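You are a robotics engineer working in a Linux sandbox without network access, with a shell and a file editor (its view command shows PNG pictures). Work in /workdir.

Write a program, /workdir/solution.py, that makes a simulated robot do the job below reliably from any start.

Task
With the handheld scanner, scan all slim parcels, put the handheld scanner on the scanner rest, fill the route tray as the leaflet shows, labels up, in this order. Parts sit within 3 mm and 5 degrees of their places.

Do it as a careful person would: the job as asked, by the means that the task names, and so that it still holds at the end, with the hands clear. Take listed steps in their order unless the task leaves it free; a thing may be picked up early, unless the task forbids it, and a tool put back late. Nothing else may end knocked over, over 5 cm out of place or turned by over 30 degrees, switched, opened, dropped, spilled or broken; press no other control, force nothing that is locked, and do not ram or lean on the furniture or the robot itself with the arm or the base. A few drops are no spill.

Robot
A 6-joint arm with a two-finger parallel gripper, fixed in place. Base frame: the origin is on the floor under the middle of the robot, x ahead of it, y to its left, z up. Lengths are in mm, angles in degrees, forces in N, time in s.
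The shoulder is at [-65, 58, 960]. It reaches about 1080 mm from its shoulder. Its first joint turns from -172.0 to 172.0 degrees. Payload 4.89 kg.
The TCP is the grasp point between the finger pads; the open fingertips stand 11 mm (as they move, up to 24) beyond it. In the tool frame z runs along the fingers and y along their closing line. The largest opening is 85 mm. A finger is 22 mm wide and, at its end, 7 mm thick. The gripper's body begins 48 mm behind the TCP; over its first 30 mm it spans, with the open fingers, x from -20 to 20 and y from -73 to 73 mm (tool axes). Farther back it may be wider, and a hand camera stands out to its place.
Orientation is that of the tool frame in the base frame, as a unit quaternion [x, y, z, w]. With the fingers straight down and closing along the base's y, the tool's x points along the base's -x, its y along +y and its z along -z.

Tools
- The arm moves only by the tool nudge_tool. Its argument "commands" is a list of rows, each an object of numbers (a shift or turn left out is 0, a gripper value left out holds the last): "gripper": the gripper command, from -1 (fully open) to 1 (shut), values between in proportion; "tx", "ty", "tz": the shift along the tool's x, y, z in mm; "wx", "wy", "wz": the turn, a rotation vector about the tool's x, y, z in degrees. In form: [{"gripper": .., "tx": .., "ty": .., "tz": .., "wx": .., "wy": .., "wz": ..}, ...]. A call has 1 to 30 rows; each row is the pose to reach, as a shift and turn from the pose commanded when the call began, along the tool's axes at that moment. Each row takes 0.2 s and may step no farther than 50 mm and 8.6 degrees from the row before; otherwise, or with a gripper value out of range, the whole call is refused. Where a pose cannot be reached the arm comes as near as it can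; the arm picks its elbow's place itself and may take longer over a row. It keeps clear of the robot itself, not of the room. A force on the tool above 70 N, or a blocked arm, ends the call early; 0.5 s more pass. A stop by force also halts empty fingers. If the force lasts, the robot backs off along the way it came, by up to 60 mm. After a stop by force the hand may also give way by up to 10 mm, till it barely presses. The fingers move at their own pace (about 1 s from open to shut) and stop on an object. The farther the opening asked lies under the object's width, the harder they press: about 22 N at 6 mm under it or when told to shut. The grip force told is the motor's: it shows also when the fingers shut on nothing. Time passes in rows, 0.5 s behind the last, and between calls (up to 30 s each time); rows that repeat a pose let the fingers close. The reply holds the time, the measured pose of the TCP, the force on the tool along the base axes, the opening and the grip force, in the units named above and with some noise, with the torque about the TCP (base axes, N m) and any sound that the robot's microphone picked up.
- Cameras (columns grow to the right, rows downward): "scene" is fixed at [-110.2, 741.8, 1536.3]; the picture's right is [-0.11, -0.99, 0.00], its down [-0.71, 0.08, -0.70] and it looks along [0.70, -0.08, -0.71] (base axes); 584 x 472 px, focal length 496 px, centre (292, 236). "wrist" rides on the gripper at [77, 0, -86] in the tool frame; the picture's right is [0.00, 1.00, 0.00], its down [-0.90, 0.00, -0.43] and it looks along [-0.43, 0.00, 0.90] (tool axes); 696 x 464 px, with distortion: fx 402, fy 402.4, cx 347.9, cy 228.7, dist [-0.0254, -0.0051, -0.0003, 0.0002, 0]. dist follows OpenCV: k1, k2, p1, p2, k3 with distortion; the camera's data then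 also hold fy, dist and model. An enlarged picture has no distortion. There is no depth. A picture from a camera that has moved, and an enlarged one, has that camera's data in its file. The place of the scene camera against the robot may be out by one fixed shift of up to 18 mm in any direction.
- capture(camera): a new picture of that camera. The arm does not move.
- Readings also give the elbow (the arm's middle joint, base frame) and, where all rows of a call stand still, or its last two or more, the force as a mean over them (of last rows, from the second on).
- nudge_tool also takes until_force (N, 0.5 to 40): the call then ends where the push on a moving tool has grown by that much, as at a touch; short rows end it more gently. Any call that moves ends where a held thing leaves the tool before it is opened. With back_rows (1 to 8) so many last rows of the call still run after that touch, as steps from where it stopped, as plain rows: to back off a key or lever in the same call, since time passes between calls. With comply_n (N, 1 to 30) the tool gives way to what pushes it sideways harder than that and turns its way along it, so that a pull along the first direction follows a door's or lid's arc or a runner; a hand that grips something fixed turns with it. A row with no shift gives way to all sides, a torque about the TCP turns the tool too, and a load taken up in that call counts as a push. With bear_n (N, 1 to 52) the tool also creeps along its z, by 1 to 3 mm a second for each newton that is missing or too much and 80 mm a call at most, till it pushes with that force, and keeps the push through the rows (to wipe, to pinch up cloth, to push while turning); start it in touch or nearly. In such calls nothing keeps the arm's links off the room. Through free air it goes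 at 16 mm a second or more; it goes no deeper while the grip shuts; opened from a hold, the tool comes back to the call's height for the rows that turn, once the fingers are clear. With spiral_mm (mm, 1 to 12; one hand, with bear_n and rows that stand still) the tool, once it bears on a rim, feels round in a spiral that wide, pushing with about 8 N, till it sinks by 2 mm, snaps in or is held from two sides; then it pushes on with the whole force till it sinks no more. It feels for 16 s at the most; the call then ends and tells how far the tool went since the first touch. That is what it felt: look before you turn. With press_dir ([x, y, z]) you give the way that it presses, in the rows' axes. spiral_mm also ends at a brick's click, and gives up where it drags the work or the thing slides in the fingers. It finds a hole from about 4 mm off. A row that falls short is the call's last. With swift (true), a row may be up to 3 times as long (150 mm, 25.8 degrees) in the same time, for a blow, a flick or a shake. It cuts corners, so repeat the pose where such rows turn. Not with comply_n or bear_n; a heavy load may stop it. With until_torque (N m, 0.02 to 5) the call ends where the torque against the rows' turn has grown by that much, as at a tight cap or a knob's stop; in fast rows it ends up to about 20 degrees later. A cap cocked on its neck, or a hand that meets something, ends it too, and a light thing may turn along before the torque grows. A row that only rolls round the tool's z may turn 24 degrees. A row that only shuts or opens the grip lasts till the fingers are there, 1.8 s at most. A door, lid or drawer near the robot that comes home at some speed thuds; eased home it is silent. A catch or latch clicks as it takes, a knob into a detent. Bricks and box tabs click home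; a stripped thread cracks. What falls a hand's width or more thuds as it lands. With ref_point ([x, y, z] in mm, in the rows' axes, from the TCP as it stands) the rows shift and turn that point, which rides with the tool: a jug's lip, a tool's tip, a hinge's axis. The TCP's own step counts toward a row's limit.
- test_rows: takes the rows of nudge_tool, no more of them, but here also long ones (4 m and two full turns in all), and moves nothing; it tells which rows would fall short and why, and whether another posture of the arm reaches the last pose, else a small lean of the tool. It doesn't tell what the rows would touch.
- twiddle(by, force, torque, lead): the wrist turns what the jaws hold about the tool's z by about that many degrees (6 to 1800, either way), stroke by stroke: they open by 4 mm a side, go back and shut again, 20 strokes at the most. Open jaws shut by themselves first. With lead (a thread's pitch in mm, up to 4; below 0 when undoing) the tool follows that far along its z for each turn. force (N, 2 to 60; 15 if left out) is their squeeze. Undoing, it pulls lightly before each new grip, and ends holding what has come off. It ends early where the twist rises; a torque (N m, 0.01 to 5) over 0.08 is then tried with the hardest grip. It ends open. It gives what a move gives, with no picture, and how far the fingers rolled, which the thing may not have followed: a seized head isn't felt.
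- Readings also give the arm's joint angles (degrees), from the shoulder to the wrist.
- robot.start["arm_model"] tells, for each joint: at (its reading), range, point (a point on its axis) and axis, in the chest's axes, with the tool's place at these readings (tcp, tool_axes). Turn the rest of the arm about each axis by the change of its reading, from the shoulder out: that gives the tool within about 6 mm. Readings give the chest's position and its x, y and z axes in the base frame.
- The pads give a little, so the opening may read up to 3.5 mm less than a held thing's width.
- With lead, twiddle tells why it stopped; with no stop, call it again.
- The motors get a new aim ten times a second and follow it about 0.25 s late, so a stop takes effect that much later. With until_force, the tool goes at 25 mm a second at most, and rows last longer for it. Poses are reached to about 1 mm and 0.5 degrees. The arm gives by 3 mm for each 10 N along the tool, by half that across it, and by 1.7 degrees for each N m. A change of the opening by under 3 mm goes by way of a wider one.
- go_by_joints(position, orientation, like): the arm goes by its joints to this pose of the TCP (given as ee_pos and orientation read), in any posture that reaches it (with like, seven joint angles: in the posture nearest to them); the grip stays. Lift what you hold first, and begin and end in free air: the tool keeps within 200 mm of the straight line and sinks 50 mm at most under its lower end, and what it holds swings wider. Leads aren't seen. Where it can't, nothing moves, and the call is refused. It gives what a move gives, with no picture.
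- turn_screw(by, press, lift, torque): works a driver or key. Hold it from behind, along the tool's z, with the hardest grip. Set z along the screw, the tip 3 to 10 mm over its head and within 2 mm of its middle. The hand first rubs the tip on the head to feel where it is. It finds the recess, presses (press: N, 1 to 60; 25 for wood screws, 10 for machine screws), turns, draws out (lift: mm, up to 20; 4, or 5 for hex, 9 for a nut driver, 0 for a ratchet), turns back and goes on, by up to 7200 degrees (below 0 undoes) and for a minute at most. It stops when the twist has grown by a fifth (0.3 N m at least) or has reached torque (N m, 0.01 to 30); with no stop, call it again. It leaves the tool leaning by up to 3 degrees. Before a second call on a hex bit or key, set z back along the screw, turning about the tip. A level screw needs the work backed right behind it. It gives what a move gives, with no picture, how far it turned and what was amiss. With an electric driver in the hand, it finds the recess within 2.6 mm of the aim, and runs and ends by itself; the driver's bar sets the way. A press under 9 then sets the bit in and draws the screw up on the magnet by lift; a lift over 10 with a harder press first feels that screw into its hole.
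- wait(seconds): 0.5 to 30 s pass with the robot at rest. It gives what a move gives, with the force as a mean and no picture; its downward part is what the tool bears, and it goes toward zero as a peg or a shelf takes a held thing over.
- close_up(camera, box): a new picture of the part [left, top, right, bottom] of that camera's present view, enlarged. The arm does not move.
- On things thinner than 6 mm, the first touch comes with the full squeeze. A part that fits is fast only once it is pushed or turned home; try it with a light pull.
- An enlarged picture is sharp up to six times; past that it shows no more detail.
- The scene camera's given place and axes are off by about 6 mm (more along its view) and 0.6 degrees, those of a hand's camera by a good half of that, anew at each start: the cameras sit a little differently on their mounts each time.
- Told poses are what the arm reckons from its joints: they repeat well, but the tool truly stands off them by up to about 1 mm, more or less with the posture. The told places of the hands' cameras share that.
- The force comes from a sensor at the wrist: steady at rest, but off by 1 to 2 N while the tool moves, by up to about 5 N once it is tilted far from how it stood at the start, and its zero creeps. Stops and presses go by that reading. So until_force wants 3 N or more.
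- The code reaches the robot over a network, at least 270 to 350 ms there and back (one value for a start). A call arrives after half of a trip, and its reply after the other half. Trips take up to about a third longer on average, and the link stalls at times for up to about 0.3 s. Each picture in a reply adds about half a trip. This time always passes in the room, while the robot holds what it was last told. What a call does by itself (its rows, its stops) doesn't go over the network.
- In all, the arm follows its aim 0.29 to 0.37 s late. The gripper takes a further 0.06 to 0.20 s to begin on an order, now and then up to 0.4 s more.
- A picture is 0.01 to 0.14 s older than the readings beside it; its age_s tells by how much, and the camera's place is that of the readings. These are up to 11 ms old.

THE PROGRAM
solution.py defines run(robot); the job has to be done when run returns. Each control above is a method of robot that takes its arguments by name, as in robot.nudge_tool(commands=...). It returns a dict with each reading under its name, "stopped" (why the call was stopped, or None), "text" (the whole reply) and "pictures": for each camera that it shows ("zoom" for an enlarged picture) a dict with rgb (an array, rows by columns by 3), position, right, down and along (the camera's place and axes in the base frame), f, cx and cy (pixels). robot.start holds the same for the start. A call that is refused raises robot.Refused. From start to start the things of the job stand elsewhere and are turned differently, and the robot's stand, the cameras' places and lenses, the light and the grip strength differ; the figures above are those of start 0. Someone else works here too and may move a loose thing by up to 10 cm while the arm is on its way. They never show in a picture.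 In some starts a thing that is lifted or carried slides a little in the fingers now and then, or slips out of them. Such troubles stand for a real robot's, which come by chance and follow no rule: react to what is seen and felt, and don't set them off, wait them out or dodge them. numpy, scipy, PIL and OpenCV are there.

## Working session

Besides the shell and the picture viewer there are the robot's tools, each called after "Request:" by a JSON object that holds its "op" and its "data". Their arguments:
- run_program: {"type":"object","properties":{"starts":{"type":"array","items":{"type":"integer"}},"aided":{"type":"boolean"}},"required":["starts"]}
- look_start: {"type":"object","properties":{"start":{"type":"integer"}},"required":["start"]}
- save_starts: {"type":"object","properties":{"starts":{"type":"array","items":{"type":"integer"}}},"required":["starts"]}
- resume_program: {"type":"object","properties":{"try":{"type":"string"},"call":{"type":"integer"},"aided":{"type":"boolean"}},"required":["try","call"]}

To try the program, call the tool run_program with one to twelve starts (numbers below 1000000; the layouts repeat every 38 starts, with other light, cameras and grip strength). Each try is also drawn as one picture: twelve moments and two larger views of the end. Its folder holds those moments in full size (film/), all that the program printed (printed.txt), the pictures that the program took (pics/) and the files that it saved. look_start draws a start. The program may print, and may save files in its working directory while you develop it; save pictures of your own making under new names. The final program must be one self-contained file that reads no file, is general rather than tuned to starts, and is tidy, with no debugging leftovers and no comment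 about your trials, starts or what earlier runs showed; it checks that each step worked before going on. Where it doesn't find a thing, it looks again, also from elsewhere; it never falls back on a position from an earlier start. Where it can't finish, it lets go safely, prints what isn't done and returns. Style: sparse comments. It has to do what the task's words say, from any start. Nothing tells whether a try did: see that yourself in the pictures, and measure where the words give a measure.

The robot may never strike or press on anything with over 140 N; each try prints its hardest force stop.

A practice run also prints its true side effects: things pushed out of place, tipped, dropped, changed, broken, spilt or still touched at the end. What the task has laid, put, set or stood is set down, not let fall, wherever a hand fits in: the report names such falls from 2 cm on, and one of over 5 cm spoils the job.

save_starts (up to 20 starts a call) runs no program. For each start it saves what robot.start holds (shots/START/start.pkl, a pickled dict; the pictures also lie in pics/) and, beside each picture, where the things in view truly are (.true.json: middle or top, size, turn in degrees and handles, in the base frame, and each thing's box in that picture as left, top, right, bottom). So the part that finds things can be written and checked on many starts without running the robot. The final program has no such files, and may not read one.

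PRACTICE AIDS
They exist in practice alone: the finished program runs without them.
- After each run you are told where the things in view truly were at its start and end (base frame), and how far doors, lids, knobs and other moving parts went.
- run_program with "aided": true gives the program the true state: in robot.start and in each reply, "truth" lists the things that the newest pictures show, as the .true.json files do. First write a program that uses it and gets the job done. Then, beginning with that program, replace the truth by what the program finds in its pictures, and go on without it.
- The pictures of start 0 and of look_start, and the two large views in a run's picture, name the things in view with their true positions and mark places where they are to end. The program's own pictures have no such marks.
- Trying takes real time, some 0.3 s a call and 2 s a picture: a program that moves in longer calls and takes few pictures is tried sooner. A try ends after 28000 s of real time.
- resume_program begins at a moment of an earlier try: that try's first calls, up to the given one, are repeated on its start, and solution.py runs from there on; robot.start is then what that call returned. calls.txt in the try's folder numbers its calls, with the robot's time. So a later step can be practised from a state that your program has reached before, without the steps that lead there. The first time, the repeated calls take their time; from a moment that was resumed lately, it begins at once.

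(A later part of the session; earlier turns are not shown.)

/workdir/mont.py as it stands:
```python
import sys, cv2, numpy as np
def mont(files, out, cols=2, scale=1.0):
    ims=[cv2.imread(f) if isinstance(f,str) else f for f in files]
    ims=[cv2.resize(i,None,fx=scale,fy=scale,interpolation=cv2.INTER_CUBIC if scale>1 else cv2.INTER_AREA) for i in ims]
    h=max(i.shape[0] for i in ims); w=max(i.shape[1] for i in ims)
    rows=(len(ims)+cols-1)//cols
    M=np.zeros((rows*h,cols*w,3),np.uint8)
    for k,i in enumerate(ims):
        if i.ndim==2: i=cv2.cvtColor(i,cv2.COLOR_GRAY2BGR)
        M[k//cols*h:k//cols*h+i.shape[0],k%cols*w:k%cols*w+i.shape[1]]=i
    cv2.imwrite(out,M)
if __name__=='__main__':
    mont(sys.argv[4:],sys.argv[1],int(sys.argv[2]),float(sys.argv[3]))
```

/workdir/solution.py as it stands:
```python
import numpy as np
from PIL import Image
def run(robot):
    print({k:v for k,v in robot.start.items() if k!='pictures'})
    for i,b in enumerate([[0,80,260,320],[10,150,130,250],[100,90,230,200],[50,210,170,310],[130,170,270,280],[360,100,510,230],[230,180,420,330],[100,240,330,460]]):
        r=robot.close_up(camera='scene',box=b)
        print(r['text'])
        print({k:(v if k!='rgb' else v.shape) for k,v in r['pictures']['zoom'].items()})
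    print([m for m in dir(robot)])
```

View /workdir/tmp/a.png

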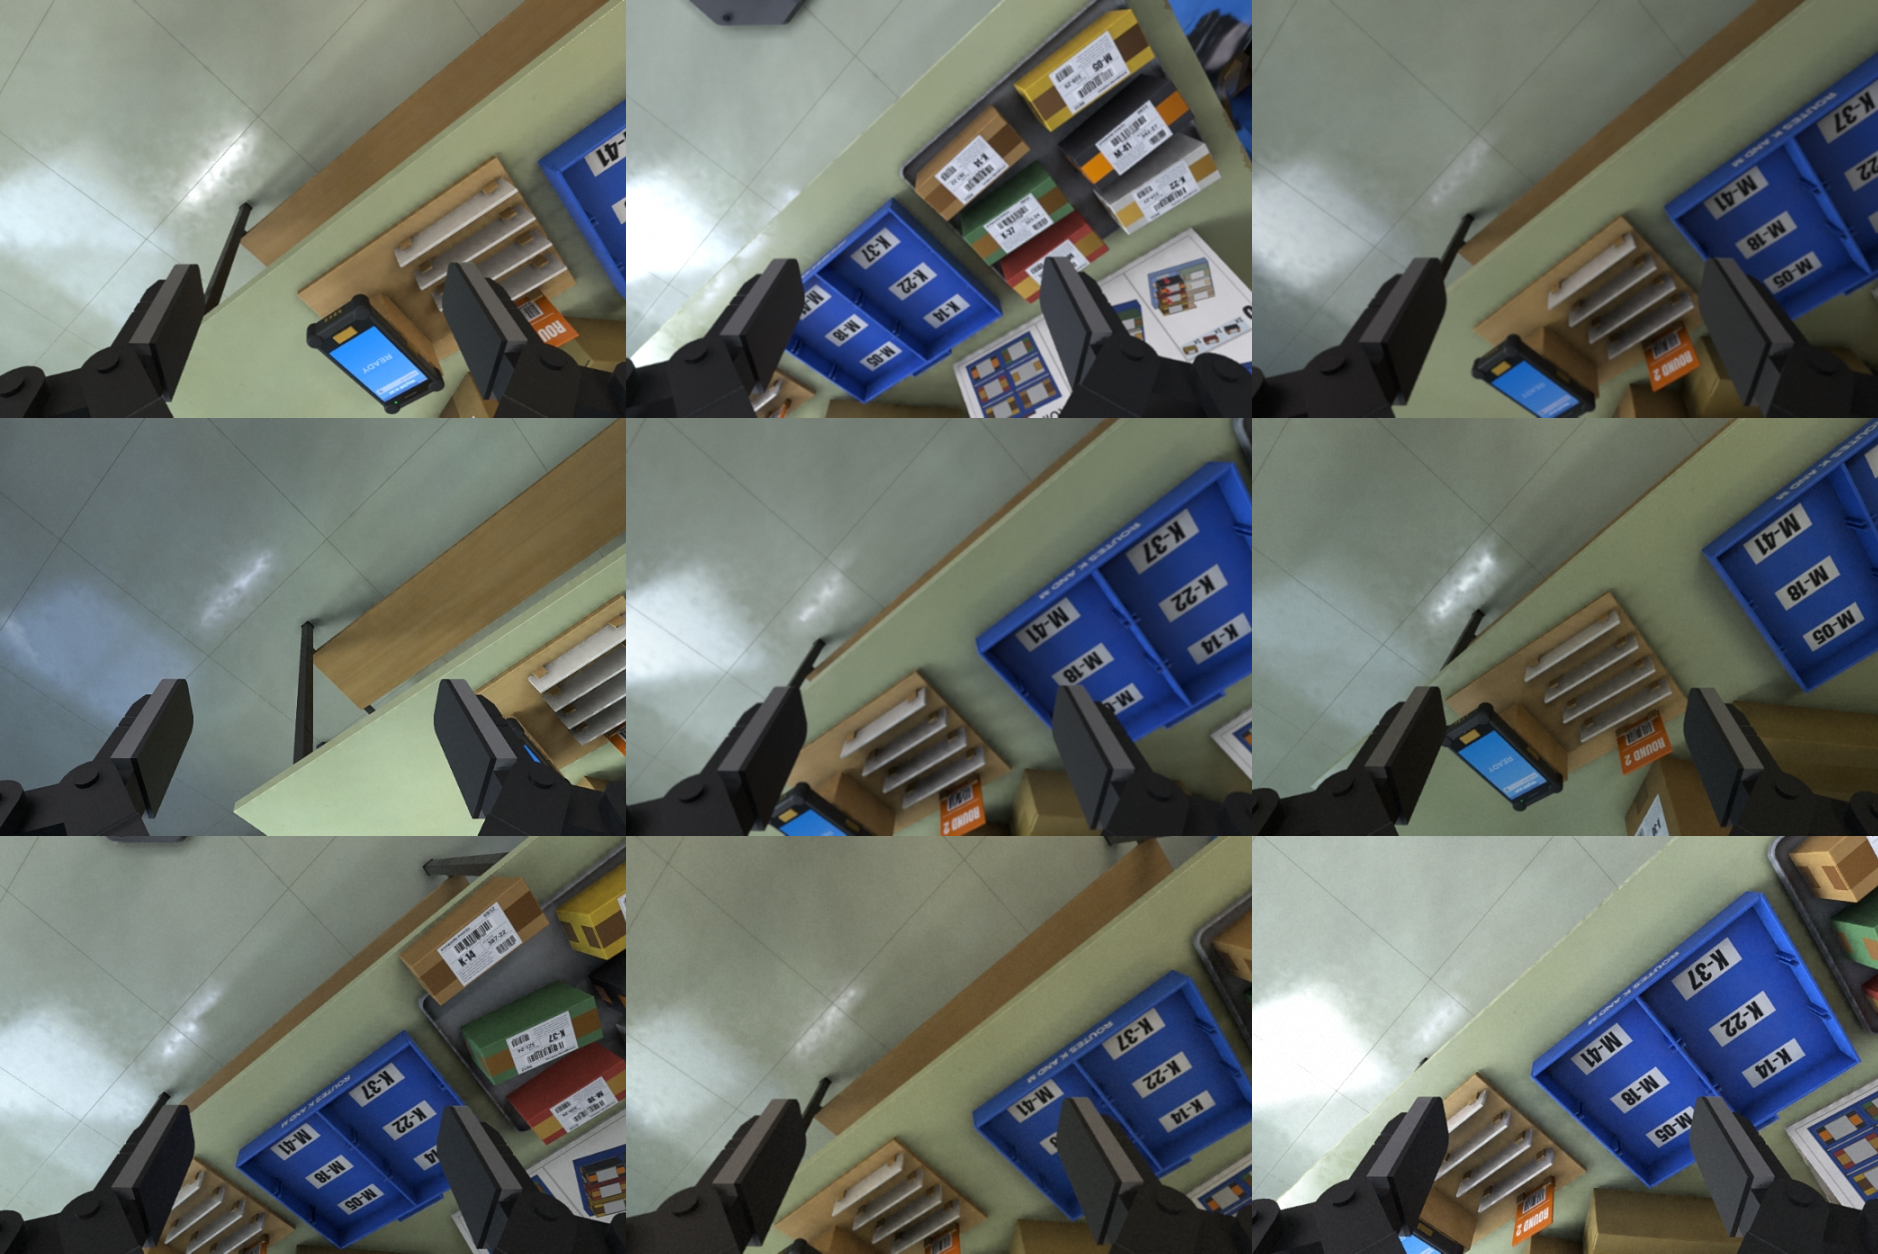

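```bash
cd /workdir; mkdir -p dev; cat > dev/lib0.py <<'EOF'
import time, pickle
import numpy as np, cv2
from scipy.spatial.transform import Rotation as Rot

def rz(a): return Rot.from_euler('z', a, degrees=True).as_matrix()
def ry(a): return Rot.from_euler('y', a, degrees=True).as_matrix()
def rx(a): return Rot.from_euler('x', a, degrees=True).as_matrix()
DOWN=np.diag([-1.,1,-1])
def down(yaw, pitch=0): return rz(yaw)@DOWN@ry(pitch)
CAMP=np.array([77.,0,-86]); 

class Arm:
    def __init__(s, robot):
        s.r=robot; s.last=robot.start
        s.p=np.array(robot.start['ee_pos'],float); s.R=Rot.from_quat(robot.start['orientation']).as_matrix()
        s.log=[]
    def meas(s):
        return np.array(s.last['ee_pos'],float), Rot.from_quat(s.last['orientation']).as_matrix()
    def go(s,p=None,R=None,step=40,astep=7,grip=None,hold=0,verbose=False,**kw):
        p=s.p if p is None else np.array(p,float); R=s.R if R is None else R
        while True:
            d=s.R.T@(p-s.p); w=Rot.from_matrix(s.R.T@R).as_rotvec(degrees=True)
            n=max(1,int(np.ceil(max(np.linalg.norm(d)/step,np.linalg.norm(w)/astep))))
            m=min(n,30-hold)
            rows=[]
            for k in list(range(1,m+1))+[m]*hold:
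                a=k/n
                row=dict(zip(('tx','ty','tz','wx','wy','wz'),map(float,np.r_[d*a,w*a])))
                if grip is not None: row['gripper']=float(grip)
                rows.append(row)
            s.last=s.r.nudge_tool(commands=rows,**kw)
            s.p=s.p+s.R@d*(m/n); s.R=s.R@Rot.from_rotvec(w*m/n,degrees=True).as_matrix()
            if verbose: print(s.last['text'])
            if s.last['stopped']:
                print('STOP',s.last['stopped']); s.p,s.R=s.meas(); return s.last
            if m==n: return s.last
    def err(s):
        p,R=s.meas(); return np.round(p-s.p,1), np.round(Rot.from_matrix(R@s.R.T).as_rotvec(degrees=True),2)
def g_of(w): return float(np.clip(1-2*w/85.,-1,1))
def truth(d,name): return [t for t in d['truth'] if t['name']==name]
EOF
cat > dev/e1.py <<'EOF'
def run(robot):
    a=Arm(robot)
    sc=truth(robot.start,'handheld scanner')[0]; c=np.array(sc['centre']); yaw=sc['yaw']
    t=time.time()
    r=a.go([a.p[0],a.p[1],1080],verbose=True); print(time.time()-t, r.keys(), r['pictures'].keys())
    def view(target,yaw,dist,tilt=0):
        R=down(yaw,25.3+tilt)
        along=R@np.array([-0.4277,0,0.904])
        p=np.array(target)-along*dist-R@CAMP
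        t=time.time()
        r=a.go(p,R); print(p,a.err(),r['joint angles'],time.time()-t)
        t=time.time()
        r=robot.capture(camera='wrist'); print(r['text'],r.keys(),time.time()-t,r['pictures']['wrist']['along'])
        return r
    view([665,547,760],-49+90,400)
    view([665,547,760],-49+90,300)
    view([400,820,810],-49+90,330)
    view(c+[-50,80,0],yaw+90,330)
    view(c,yaw+90,220)
EOF
cat dev/lib0.py dev/e1.py > solution.py
```

```text
(no output)
```

Request:
{"op": "run_program", "data": {"starts": [0], "aided": true}}

```text
start 0: the program ran to its end; ended at 16 s after 11 calls; force stops 0; side effects: none; picture: runs/003_start0/film.png
truly, at the start (base frame, mm): handheld scanner middle [883.0, 237.0, 820.0], turned -42.0 degrees; scanner rest top [883.0, 237.0, 810.0], turned -42.0 degrees; slim parcel middle [386.0, 708.0, 783.0], turned -46.0 degrees; slim parcel middle [415.0, 936.0, 780.0], turned -51.0 degrees; slim parcel middle [450.0, 765.0, 785.0], turned 129.0 degrees; slim parcel middle [285.0, 822.0, 781.0], turned -52.0 degrees; slim parcel middle [515.0, 821.0, 782.0], turned -47.0 degrees; slim parcel middle [350.0, 879.0, 784.0], turned 134.0 degrees; white divider middle [729.0, 291.0, 774.0], turned -42.0 degrees; white divider middle [756.0, 320.0, 774.0], turned -42.0 degrees; white divider middle [783.0, 350.0, 774.0], turned -42.0 degrees; white divider middle [810.0, 380.0, 774.0], turned -42.0 degrees; orange route card middle [836.0, 410.0, 796.0], turned -42.0 degrees
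truly, at the end (base frame, mm): handheld scanner middle [883.0, 237.0, 820.0], turned -42.0 degrees; scanner rest top [883.0, 237.0, 810.0], turned -42.0 degrees; slim parcel middle [386.0, 708.0, 783.0], turned -46.0 degrees; slim parcel middle [415.0, 936.0, 780.0], turned -51.0 degrees; slim parcel middle [450.0, 765.0, 785.0], turned 129.0 degrees; slim parcel middle [285.0, 822.0, 781.0], turned -52.0 degrees; slim parcel middle [515.0, 821.0, 782.0], turned -47.0 degrees; slim parcel middle [350.0, 879.0, 784.0], turned 134.0 degrees; white divider middle [729.0, 291.0, 774.0], turned -42.0 degrees; white divider middle [756.0, 320.0, 774.0], turned -42.0 degrees; white divider middle [783.0, 350.0, 774.0], turned -42.0 degrees; white divider middle [810.0, 380.0, 774.0], turned -42.0 degrees; orange route card middle [836.0, 410.0, 796.0], turned -42.0 degrees; front scan key middle [844.0, 193.0, 829.0], slid to -0.0 (shut 0.0, open 1.0); wooden parts stand middle [828.0, 310.0, 780.0], turned -42.0 degrees; square parcel middle [1039.0, 440.0, 839.0], turned -15.0 degrees
truly, parts that move: front scan key slides from 0 (shut) to 1 (open) mm: -0 at the start, -0 to -0 on the way, -0 at the end; right scan key slides from 0 (shut) to 1 (open) mm: -0 at the start, -0 to -0 on the way, -0 at the end; scanner power key slides from 0 (shut) to 1 (open) mm: -0 at the start, -0 to -0 on the way, -0 at the end
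clock: 1.0
ee_pos: [156.5, 526.2, 1080.1]
orientation: [0.001, 1.0, 0.001, -0.002]
wrist_force: [0.1, -0.2, -0.1]
wrist_torque: [0.02, 0.01, -0.01]
width: 85.2
finger_force: 0.1
joint angles: [65.0, 4.1, 0.0, 94.9, 99.0, 89.8, 65.1]
elbow: [67.0, 31.0, 1384.2]
joints allow a turn about the tool's z of: [110.0, -240.0]
chest position: [-0.1, 0.1, 960.0]
chest axes: [[1.0, 0.0, 0.0], [0.0, 1.0, 0.0], [0.0, 0.0, 1.0]]
0.8697543144226074 dict_keys(['stopped', 'text', 'clock', 'ee_pos', 'orientation', 'wrist_force', 'wrist_torque', 'width', 'finger_force', 'joint angles', 'elbow', "joints allow a turn about the tool's z of", 'chest position', 'chest axes', 'truth', 'pictures']) dict_keys([])
[ 689.69692074  568.46870566 1049.37097847] (array([-115.2,  -10.1,    5.6]), array([ 2.25, -5.44, -8.73])) [37.1, 62.0, 0.0, 4.4, 46.7, 89.7, 5.1] 2.257293462753296
taken dict_keys(['stopped', 'text', 'taken', 'truth', 'pictures']) 1.4403128623962402 [ 0.1009  0.0316 -0.9944]
[689.72292788 568.49131333 949.36382017] (array([-106.1,   -7. ,    6.5]), array([ 2.11, -5.37, -8.72])) [36.9, 56.0, 0.0, 31.2, 67.4, 89.8, 4.9] 1.2800309658050537
taken dict_keys(['stopped', 'text', 'taken', 'truth', 'pictures']) 1.7630650997161865 [ 0.1007  0.0314 -0.9944]
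[ 424.71512574  841.48453103 1029.36596766] (array([  88.1, -186.8,  -53.9]), array([ 2.29, -5.55, -8.73])) [44.8, 69.5, 0.0, 1.3, 51.5, 87.2, 12.3] 1.3882088661193848
taken dict_keys(['stopped', 'text', 'taken', 'truth', 'pictures']) 1.3504905700683594 [ 0.1021  0.0321 -0.9942]
[ 854.91259725  341.33640474 1039.36596766] (array([   4.4, -247.4,  -38.9]), array([ 2.48, -5.73, -8.77])) [1.2, 68.3, 0.0, 1.3, 55.3, 103.4, -35.8] 3.126861572265625
taken dict_keys(['stopped', 'text', 'taken', 'truth', 'pictures']) 1.8767120838165283 [ 0.107   0.0367 -0.9936]
[904.93796117 261.36457422 929.35809352] (array([  -6.2, -236.5,  -19. ]), array([ 2.52, -5.83, -8.76])) [-3.3, 74.9, 0.0, 1.8, 63.5, 104.4, -40.3] 1.8679490089416504
taken dict_keys(['stopped', 'text', 'taken', 'truth', 'pictures']) 1.2780005931854248 [ 0.109   0.0369 -0.9934]
```

```bash
cd /workdir; ls runs/003_start0/pics; python3 - <<'EOF'
import pickle, numpy as np
from scipy.spatial.transform import Rotation as Rot
np.set_printoptions(precision=3,suppress=True,linewidth=200)
for s in range(8):
    d=pickle.load(open(f'shots/{s}/start.pkl','rb'))
    w=d['pictures']['wrist']; R=np.array(d['arm_model']['tool_axes']).T; p=np.array(d['ee_pos'])
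    R2=Rot.from_quat(d['orientation']).as_matrix()
    print(s,R2.T@(w['position']-p),R2.T@w['right'],R2.T@w['along'], np.abs(R-R2).max(), list(w.keys()))
    am=d['arm_model']; P=np.array(am['point']); print('   ',np.linalg.norm(np.diff(P,axis=0),axis=1), np.linalg.norm(P[-1]-am['tcp']), np.array(am['tcp'])+d['chest position']-p)
EOF
python3 mont.py tmp/a.png 2 1 runs/003_start0/pics/00[2-9]_wrist.png runs/003_start0/pics/01*_wrist.png
```

```text
000_scene.json
000_scene.png
000_wrist.json
000_wrist.png
003_wrist.json
003_wrist.png
006_wrist.json
006_wrist.png
008_wrist.json
008_wrist.png
011_wrist.json
011_wrist.png
013_wrist.json
013_wrist.png
0 [ 77.447   0.019 -86.691] [0.    1.    0.002] [-0.431 -0.002  0.902] 0.0011039879760721446 ['position', 'right', 'down', 'along', 'f', 'cx', 'cy', 'fy', 'dist', 'model', 'age_s', 'rgb']
    [138.018   0.    444.774 391.994 127.011 141.429] 142.00130281092493 [0.  0.3 0.2]
1 [ 76.3     0.053 -86.5  ] [-0.001  1.    -0.   ] [-0.43  -0.     0.903] 0.0012999980000019998 ['position', 'right', 'down', 'along', 'f', 'cx', 'cy', 'fy', 'dist', 'model', 'age_s', 'rgb']
    [138.038   0.    444.763 392.028 127.006 141.416] 142.10003518648406 [ 0.  -0.2 -0.1]
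2 [ 76.275  -0.648 -86.548] [-0.     1.     0.001] [-0.431 -0.001  0.902] 0.0004999960000080005 ['position', 'right', 'down', 'along', 'f', 'cx', 'cy', 'fy', 'dist', 'model', 'age_s', 'rgb']
    [138.014   0.    444.768 391.906 127.016 141.437] 142.10017593233306 [ 0.1 -0.3  0. ]
3 [ 76.8   0.4 -86.4] [-0.  1. -0.] [-0.431  0.     0.903] 0.0006 ['position', 'right', 'down', 'along', 'f', 'cx', 'cy', 'fy', 'dist', 'model', 'age_s', 'rgb']
    [138.038   0.    444.763 392.017 127.006 141.486] 142.00003521126322 [ 0.2  0.  -0.1]
4 [ 76.5  -0.4 -86.3] [0.    1.    0.001] [-0.431 -0.     0.902] 0.0004 ['position', 'right', 'down', 'along', 'f', 'cx', 'cy', 'fy', 'dist', 'model', 'age_s', 'rgb']
    [137.954   0.    444.697 391.994 126.995 141.405] 142.0 [-0.1 -0.2  0. ]
5 [ 76.201  -0.52  -86.199] [-0.     1.     0.001] [-0.429 -0.001  0.903] 0.0011999960000080006 ['position', 'right', 'down', 'along', 'f', 'cx', 'cy', 'fy', 'dist', 'model', 'age_s', 'rgb']
    [138.048   0.    444.782 392.026 127.026 141.327] 142.1001407458839 [ 0.  -0.5 -0.1]
6 [ 76.601  -0.347 -86.3  ] [ 0.     1.    -0.001] [-0.431  0.001  0.903] 0.001199998000002 ['position', 'right', 'down', 'along', 'f', 'cx', 'cy', 'fy', 'dist', 'model', 'age_s', 'rgb']
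    [137.999   0.    444.689 392.004 127.    141.483] 142.0 [ 0.2 -0.1 -0.1]
7 [ 77.473   0.528 -86.544] [-0.001  1.     0.001] [-0.431 -0.001  0.902] 0.0010019939940180181 ['position', 'right', 'down', 'along', 'f', 'cx', 'cy', 'fy', 'dist', 'model', 'age_s', 'rgb']
    [138.009   0.    444.76  392.085 126.923 141.385] 142.00028168986145 [ 0.2 -0.2 -0.1]
```

View /workdir/tmp/a.png

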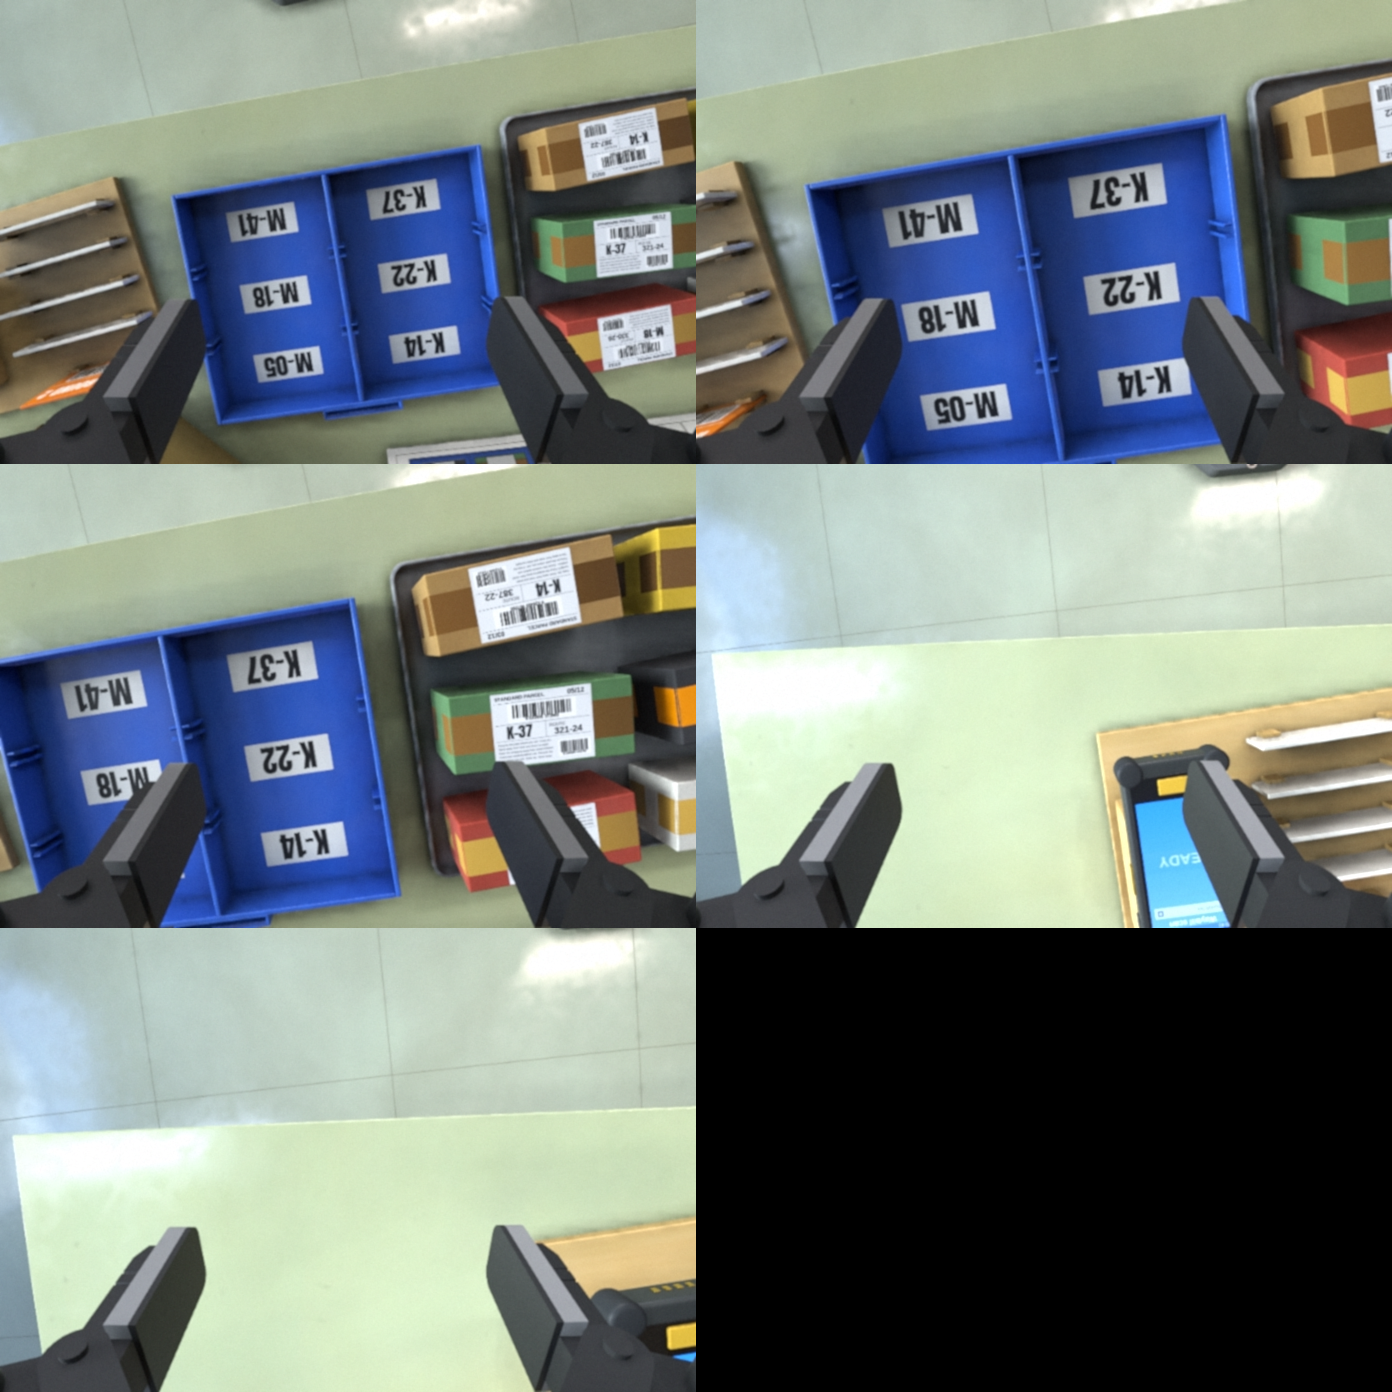

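```bash
cd /workdir; cat >> dev/lib0.py <<'EOF'
def ik(p,R):
    a=R[:,2]; W=np.asarray(p,float)-242*a-[60,0,960]
    rho=np.hypot(W[0],W[1]); j1=np.arctan2(W[1],W[0])-np.arcsin(min(1,134/rho))
    e=np.array([np.cos(j1),np.sin(j1),0]); n=np.array([-e[1],e[0],0])
    u=np.cross(a,n); u/=np.linalg.norm(u)
    Q=W-100*u; r,h=Q@e,Q[2]; D=np.hypot(r,h)
    j4=np.arccos(np.clip((D*D-425**2-392**2)/(2*425*392),-1,1))
    j2=np.arctan2(r,h)-np.arctan2(392*np.sin(j4),425+392*np.cos(j4))
    j5=j2+j4-np.arctan2(-u[2],u@e)
    j6=np.arccos(a@n)
    j7=np.arctan2(R[:,1]@u,-R[:,0]@u)
    return np.degrees([j1,j2,j4,j5,j6,j7]),D
ALONG=np.array([-0.431,0,0.902])
def look_pose(target,yaw,dist,pitch=0):
    R=down(yaw,pitch)
    return np.array(target,float)-R@ALONG*dist-R@CAMP,R
EOF
cat > dev/t.py <<'EOF'
exec(open('dev/lib0.py').read())
np.set_printoptions(precision=1,suppress=True,linewidth=200)
for s in range(3):
    d=pickle.load(open(f'shots/{s}/start.pkl','rb'))
    print(ik(d['ee_pos'],Rot.from_quat(d['orientation']).as_matrix()),d['joint angles'])
p=np.array([854.91259725,341.33640474,1039.36596766])+[4.4,-247.4,-38.9]
R=Rot.from_rotvec([2.48,-5.73,-8.77],degrees=True).as_matrix()@down(48,25.3)
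print(ik(p,R),[1.2, 68.3, 0.0, 1.3, 55.3, 103.4, -35.8])
print(down(0,30)[:,2])
for yaw,pitch in [(48,0),(48,-20),(-132,0),(-132,25),(-132,45),(-42,0),(138,0),(138,25),(-42,25)]:
    p,R=look_pose([883,237,830],yaw,200,pitch); print(yaw,pitch,p,ik(p,R))
EOF
python3 dev/t.py
```

```text
(array([ 65. ,   4.8,  98.1, 102.9,  89.7,  65.1]), np.float64(536.2708621377944)) [65.0, 4.9, 0.0, 97.9, 102.8, 89.8, 65.1]
(array([ -8.8,   1.9, 107. , 108.9,  90. ,  -8.9]), np.float64(486.5367316855512)) [-8.9, 1.9, 0.0, 107.0, 108.8, 90.0, -8.9]
(array([49.8, 11. , 85.3, 96.2, 89.9, 49.7]), np.float64(601.5402439407732)) [49.8, 11.0, 0.0, 85.2, 96.2, 89.9, 49.7]
(array([  1.2,  68. ,   2. ,  55.7, 103.5, -35.9]), np.float64(816.8756415140068)) [1.2, 68.3, 0.0, 1.3, 55.3, 103.4, -35.8]
[-0.5  0.  -0.9]
48 0 [876.8 230.2 924.4] (array([  6.7,  54.9,  40.6,  95.5,  90. , -41.3]), np.float64(766.3243588161495))
48 -20 [855.6 206.6 915.6] (array([  0.9,  42.2,  71.2, 127.3,  75.5, -45.4]), np.float64(664.5287553030204))
-132 0 [889.2 243.8 924.4] (array([  7.5,  58.4,  33.9,  92.3,  90. , 139.5]), np.float64(781.5613068187448))
-132 25 [861.9 213.5 919.4] (array([  0.3,  42. ,  73.3, 132.7,  71.8, 135.1]), np.float64(655.8032808912128))
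-132 45 [842.7 192.2 903.3] (array([ -6. ,  40.7,  90.6, 161.8,  55.1, 135.8]), np.float64(575.1862093400208))
-42 0 [876.2 243.2 924.4] (array([ 7.5, 55.6, 39.4, 95. , 90. , 49.5]), np.float64(769.2143821333669))
138 0 [889.8 230.8 924.4] (array([   6.6,   57.7,   35.3,   93. ,   90. , -131.4]), np.float64(778.7113067670932))
138 25 [859.5 258.1 919.4] (array([  14.6,   48. ,   61.4,  123.8,  110.7, -126.1]), np.float64(702.6332827361177))
-42 25 [906.5 215.9 919.4] (array([ 0.8, 75.7,  0. , 56.8, 73.3, 40. ]), np.float64(856.3189986651312))
```

```bash
cd /workdir; cat > dev/e1.py <<'EOF'
def run(robot):
    a=Arm(robot)
    robot.close_up(camera='scene',box=[400,220,584,410])
    sc=truth(robot.start,'handheld scanner')[0]; c=np.array(sc['centre']); yaw=sc['yaw']
    def view(target,yaw,dist,pitch=0,zoom=None):
        p,R=look_pose(target,yaw,dist,pitch)
        print(ik(p,R))
        r=a.go(p,R); print(p,a.err(),r['joint angles'])
        r=robot.capture(camera='wrist')
        for z in zoom or []: robot.close_up(camera='wrist',box=z)
        return r
    a.go([600,450,1080])
    view([665,547,760],-49,330,0)
    view(c+[-30,-30,0],yaw,330,0)
    view(c,yaw,260,0,[[230,150,470,310]])
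    view(c,yaw-90,260,20,[[230,130,470,330]])
    robot.close_up(camera='scene',box=[400,30,560,170])
    view([780,350,780],yaw-90,300,20,[[230,130,470,330]])
    a.go([665,547,1000],down(-139,0))
    view([700,590,770],-139,250,20,[[230,130,470,330]])
    robot.capture(camera='scene')
EOF
cat dev/lib0.py dev/e1.py > solution.py
```

```text
(no output)
```

Request:
{"op": "run_program", "data": {"starts": [0], "aided": true}}

```text
start 0: the program ran to its end; ended at 28 s after 21 calls; force stops 0; side effects: none; picture: runs/004_start0/film.png
truly, at the start (base frame, mm): handheld scanner middle [883.0, 237.0, 820.0], turned -42.0 degrees; scanner rest top [883.0, 237.0, 810.0], turned -42.0 degrees; slim parcel middle [386.0, 708.0, 783.0], turned -46.0 degrees; slim parcel middle [415.0, 936.0, 780.0], turned -51.0 degrees; slim parcel middle [450.0, 765.0, 785.0], turned 129.0 degrees; slim parcel middle [285.0, 822.0, 781.0], turned -52.0 degrees; slim parcel middle [515.0, 821.0, 782.0], turned -47.0 degrees; slim parcel middle [350.0, 879.0, 784.0], turned 134.0 degrees; white divider middle [729.0, 291.0, 774.0], turned -42.0 degrees; white divider middle [756.0, 320.0, 774.0], turned -42.0 degrees; white divider middle [783.0, 350.0, 774.0], turned -42.0 degrees; white divider middle [810.0, 380.0, 774.0], turned -42.0 degrees; orange route card middle [836.0, 410.0, 796.0], turned -42.0 degrees
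truly, at the end (base frame, mm): handheld scanner middle [883.0, 237.0, 820.0], turned -42.0 degrees; scanner rest top [883.0, 237.0, 810.0], turned -42.0 degrees; slim parcel middle [386.0, 708.0, 783.0], turned -46.0 degrees; slim parcel middle [415.0, 936.0, 780.0], turned -51.0 degrees; slim parcel middle [450.0, 765.0, 785.0], turned 129.0 degrees; slim parcel middle [285.0, 822.0, 781.0], turned -52.0 degrees; slim parcel middle [515.0, 821.0, 782.0], turned -47.0 degrees; slim parcel middle [350.0, 879.0, 784.0], turned 134.0 degrees; white divider middle [729.0, 291.0, 774.0], turned -42.0 degrees; white divider middle [756.0, 320.0, 774.0], turned -42.0 degrees; white divider middle [783.0, 350.0, 774.0], turned -42.0 degrees; white divider middle [810.0, 380.0, 774.0], turned -42.0 degrees; orange route card middle [836.0, 410.0, 796.0], turned -42.0 degrees; blue route tray middle [630.0, 583.0, 768.0], turned -49.0 degrees; long parcel middle [915.0, 585.0, 787.0], turned -7.0 degrees; tall parcel middle [979.0, 778.0, 878.0], turned -5.0 degrees
truly, parts that move: front scan key slides from 0 (shut) to 1 (open) mm: -0 at the start, -0 to -0 on the way, -0 at the end; left scan key slides from 0 (shut) to 1 (open) mm: -0 at the start, -0 to -0 on the way, -0 at the end; right scan key slides from 0 (shut) to 1 (open) mm: -0 at the start, -0 to -0 on the way, -0 at the end
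(array([37.27130213, 48.3408541 , 45.8777871 , 94.2186412 , 90.        ,
       86.27130213]), np.float64(752.5024201507773))
[622.20526954 596.22970592 971.66      ] (array([-0.4,  0.9,  0.1]), array([-0.15, -0.06,  0.07])) [37.4, 48.4, 0.0, 45.8, 94.2, 90.2, 86.3]
(array([ 8.78483654, 41.58640005, 49.03058747, 90.61698752, 90.        ,
       50.78483654]), np.float64(743.4740008421917))
[ 804.52466303  250.64738945 1031.66      ] (array([-0.5,  0.9,  1.1]), array([0.15, 0.07, 0.16])) [8.8, 41.5, 0.0, 49.0, 90.5, 89.9, 50.7]
(array([ 8.90194025, 52.19173539, 39.27208762, 91.46382301, 90.        ,
       50.90194025]), np.float64(769.5682811527759))
[856.94534242 260.45971906 968.52      ] (array([-0.2,  1.1,  0.7]), array([0.  , 0.  , 0.06])) [9.0, 52.3, 0.0, 39.0, 91.2, 90.0, 50.9]
(array([  2.13200187,  42.17884837,  62.68460223, 119.08491193,
        75.78975781, 135.91368321]), np.float64(697.9903989602652))
[871.0552101  223.73396685 971.55437426] (array([0.2, 0.5, 0.5]), array([ 0.05, -0.18,  0.43])) [2.1, 42.2, 0.0, 62.7, 119.2, 75.7, 135.6]
(array([ 12.14601852,  34.01330197,  77.19659857, 127.64608445,
        78.44382627, 145.82057538]), np.float64(638.8491594586995))
[770.63819744 339.60266492 971.35491129] (array([0.1, 0.9, 0.2]), array([ 0.01, -0.32,  0.3 ])) [12.2, 34.0, 0.0, 77.3, 127.9, 78.5, 145.6]
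(array([ 32.85691519,  45.35792051,  67.69889324, 132.87092949,
        87.22318068, 172.34199228]), np.float64(678.7707619208385))
[685.79918688 577.65542149 911.60424001] (array([ 0.3, -0.2,  0.3]), array([-0.24, -0.02,  0.11])) [32.9, 45.4, 0.0, 67.5, 132.5, 87.4, 172.3]
```

```bash
cd /workdir; ls runs/004_start0/pics/*.png | xargs -n1 basename | tr '\n' ' '; cd runs/004_start0/pics; python3 /workdir/mont.py /workdir/tmp/a.png 3 1 $(ls *_zoom.png);  python3 /workdir/mont.py /workdir/tmp/b.png 3 0.9 $(ls *_wrist.png | tail -n +2)
```

```text
000_scene.png 000_wrist.png 001_zoom.png 005_wrist.png 007_wrist.png 010_wrist.png 011_zoom.png 014_wrist.png 015_zoom.png 016_zoom.png 018_wrist.png 019_zoom.png 023_wrist.png 024_zoom.png 025_scene.png 
```

View /workdir/tmp/a.png

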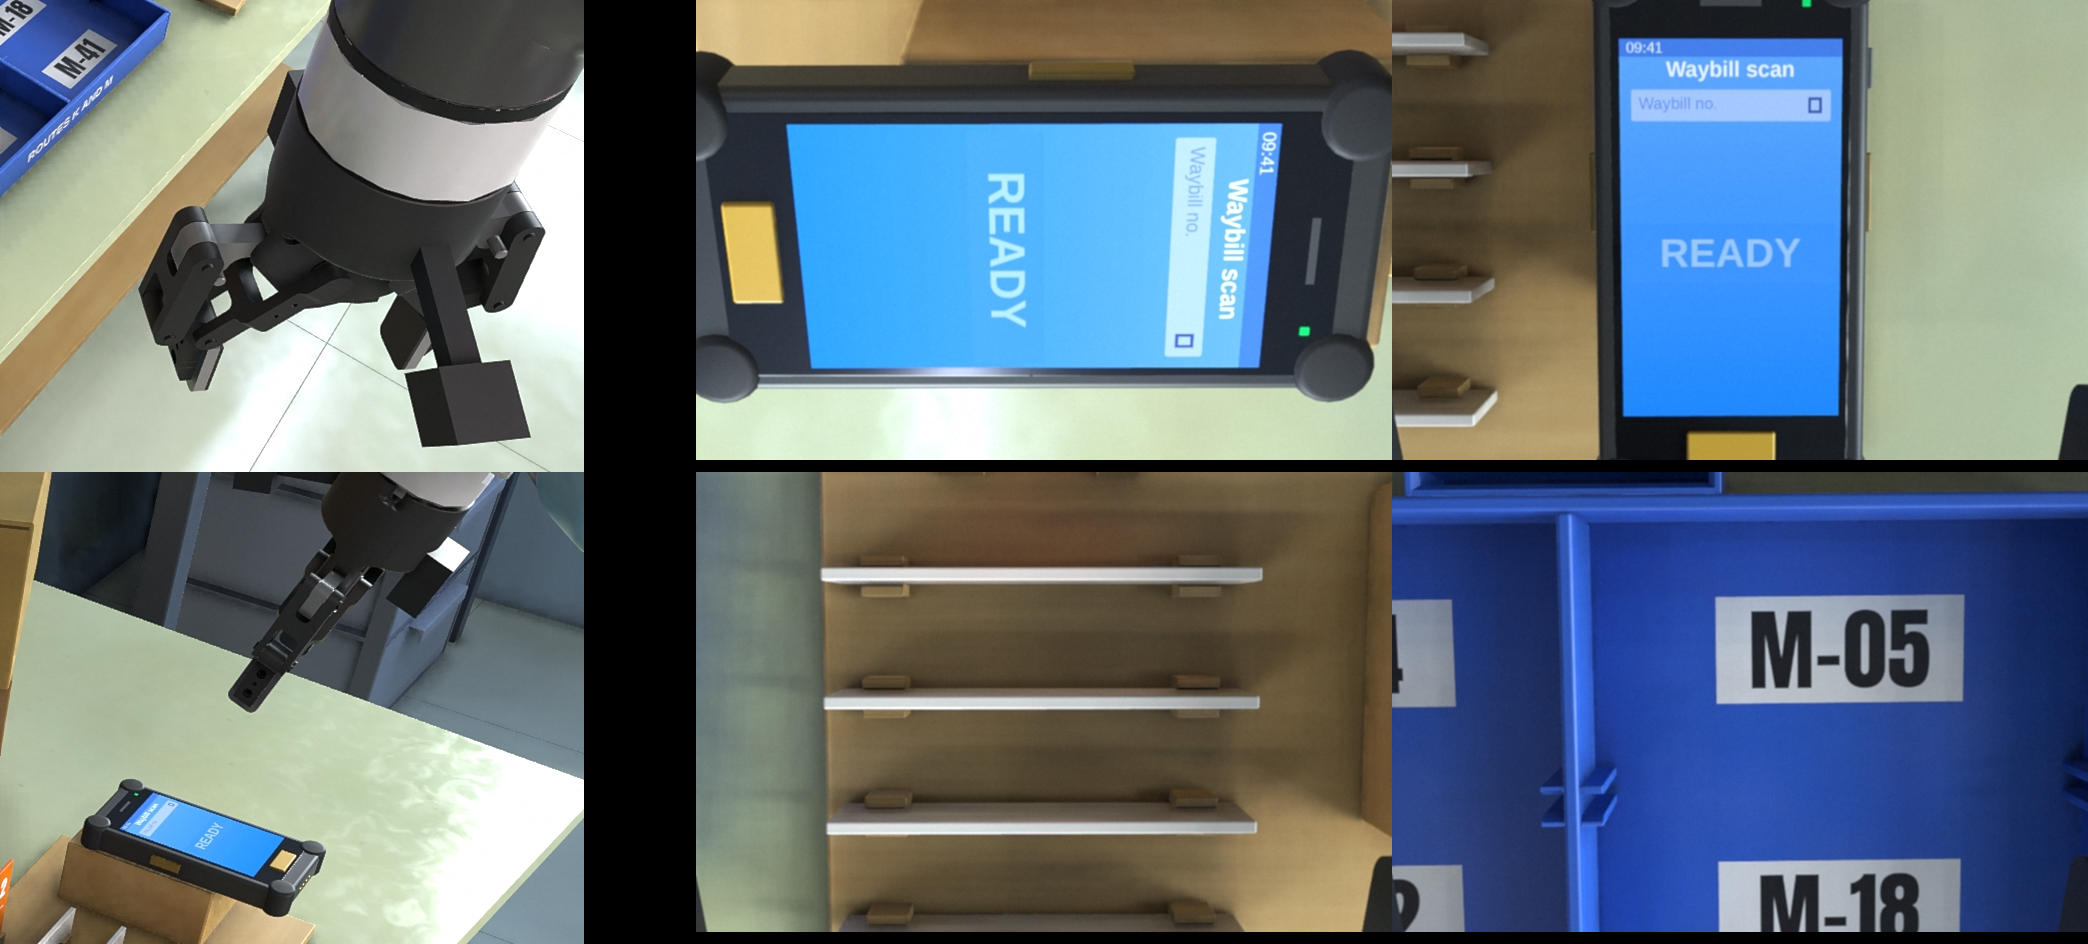

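View /workdir/tmp/b.png

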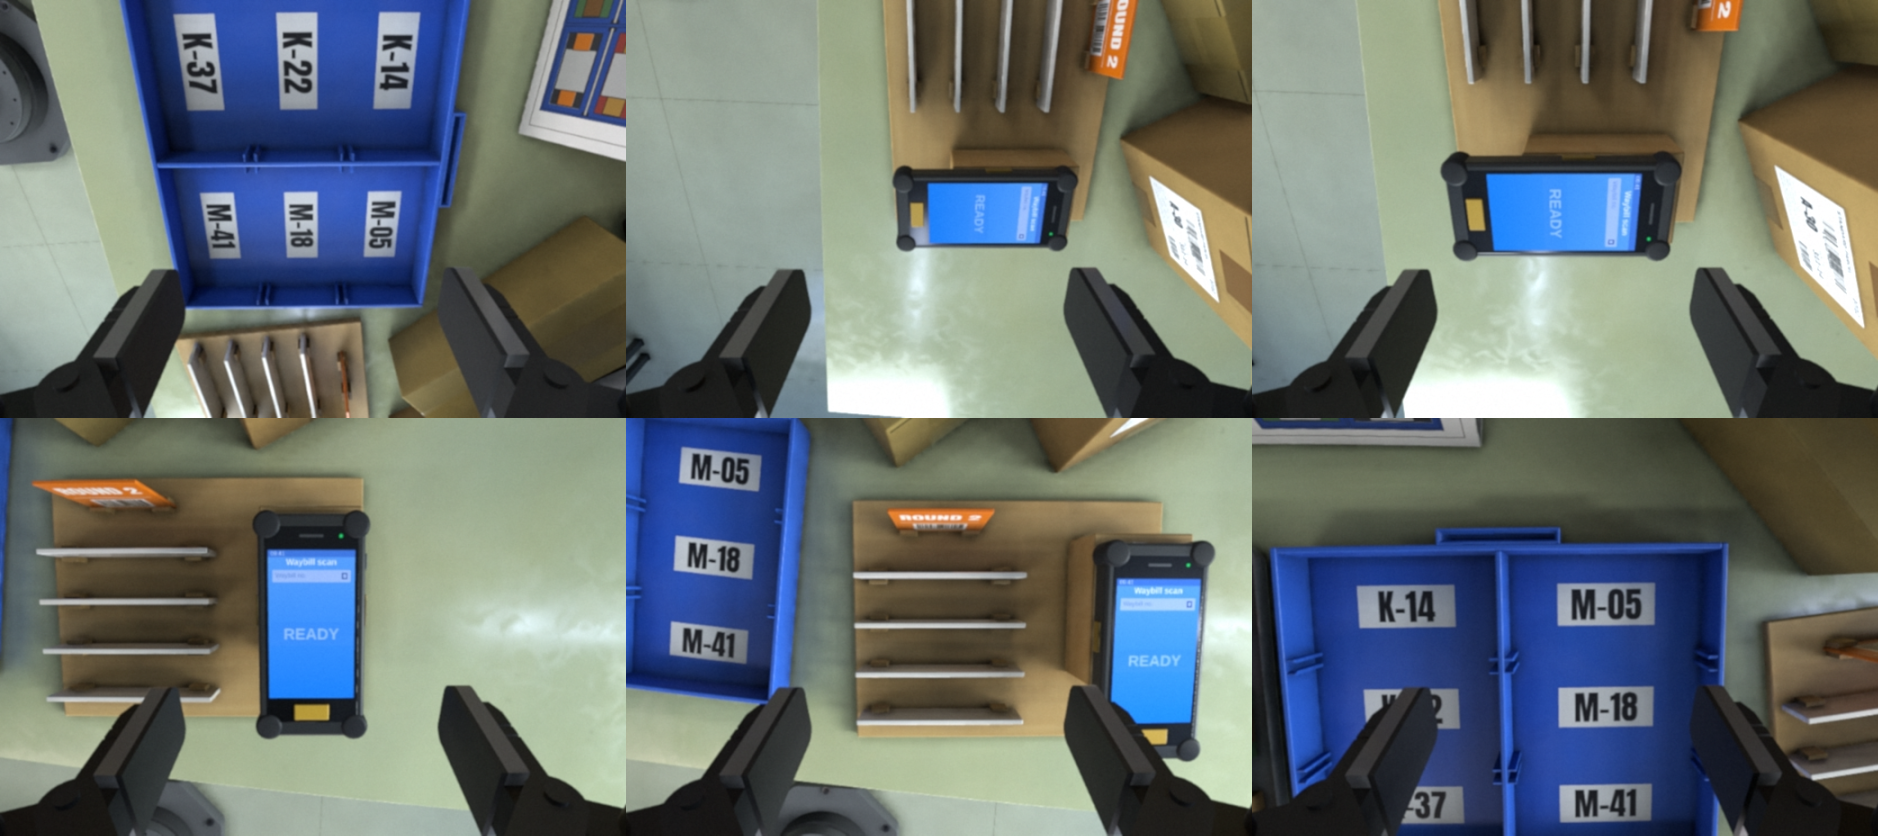

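```bash
cd /workdir; cat > dev/vis.py <<'EOF'
import json, numpy as np, cv2
def load(path):
    d=json.load(open(path[:-4]+'.json')); d={k:(np.array(v) if isinstance(v,list) else v) for k,v in d.items()}
    d['rgb']=cv2.imread(path)[:,:,::-1].copy(); return d
def proj(pic,P):
    P=np.asarray(P,float)-pic['position']
    z=P@pic['along']; x=P@pic['right']/z; y=P@pic['down']/z
    if 'dist' in pic:
        k1,k2,p1,p2,k3=pic['dist']; r2=x*x+y*y; k=1+k1*r2+k2*r2*r2
        x,y=x*k+2*p1*x*y+p2*(r2+2*x*x),y*k+p1*(r2+2*y*y)+2*p2*x*y
    return np.stack([pic['f']*x+pic['cx'],pic.get('fy',pic['f'])*y+pic['cy']],-1)
def back(pic,uv,z):
    uv=np.asarray(uv,float)
    x=(uv[...,0]-pic['cx'])/pic['f']; y=(uv[...,1]-pic['cy'])/pic.get('fy',pic['f'])
    d=x[...,None]*pic['right']+y[...,None]*pic['down']+pic['along']
    return pic['position']+d*((z-pic['position'][2])/d[...,2])[...,None]
EOF
cat > dev/t.py <<'EOF'
exec(open('dev/lib0.py').read()); exec(open('dev/vis.py').read())
pic=load('runs/004_start0/pics/016_zoom.png')
p,R=look_pose([883,237,820],-132,260,20)
im=cv2.resize(pic['rgb'][:,:,::-1],None,fx=2,fy=2,interpolation=cv2.INTER_CUBIC)
for x in range(-80,81,20):
  for z in range(-140,21,20):
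    u=proj(pic,p+R@[x,0,z])*2
    cv2.circle(im,tuple(map(int,u)),2,(0,0,255) if x or z else (0,255,0),-1)
cv2.imwrite('tmp/a.png',im[:520,380:1100])
EOF
python3 dev/t.py
cat > dev/e1.py <<'EOF'
def run(robot):
    a=Arm(robot)
    sc=truth(robot.start,'handheld scanner')[0]; c=np.array(sc['centre']); yaw=sc['yaw']
    S=rz(yaw); key=c+S@[0,18,0]
    R=down(yaw-90,35)
    a.go([600,450,1050],down(-70,0))
    g=key-R[:,2]*3
    a.go(g+[0,0,120],R)
    a.go(g+[0,0,25]); robot.capture(camera='wrist')
    a.go(g,step=10,verbose=True); robot.capture(camera='wrist')
    robot.close_up(camera='scene',box=[400,60,540,180])
    for w in (80,78,76,74,72,70):
        r=a.go(grip=g_of(w),hold=4); print(w,r['width'],r['finger_force'],r['wrist_force'],[l for l in r['text'].split('\n') if 'sound' in l or 'hear' in l],[(t['name'],t['now']) for t in r['truth'] if 'now' in t])
    r=a.go(g+[0,0,100],hold=3,verbose=True)
    robot.capture(camera='wrist')
    robot.close_up(camera='scene',box=[400,20,560,170])
EOF
cat dev/lib0.py dev/e1.py > solution.py
```

```text
(no output)
```

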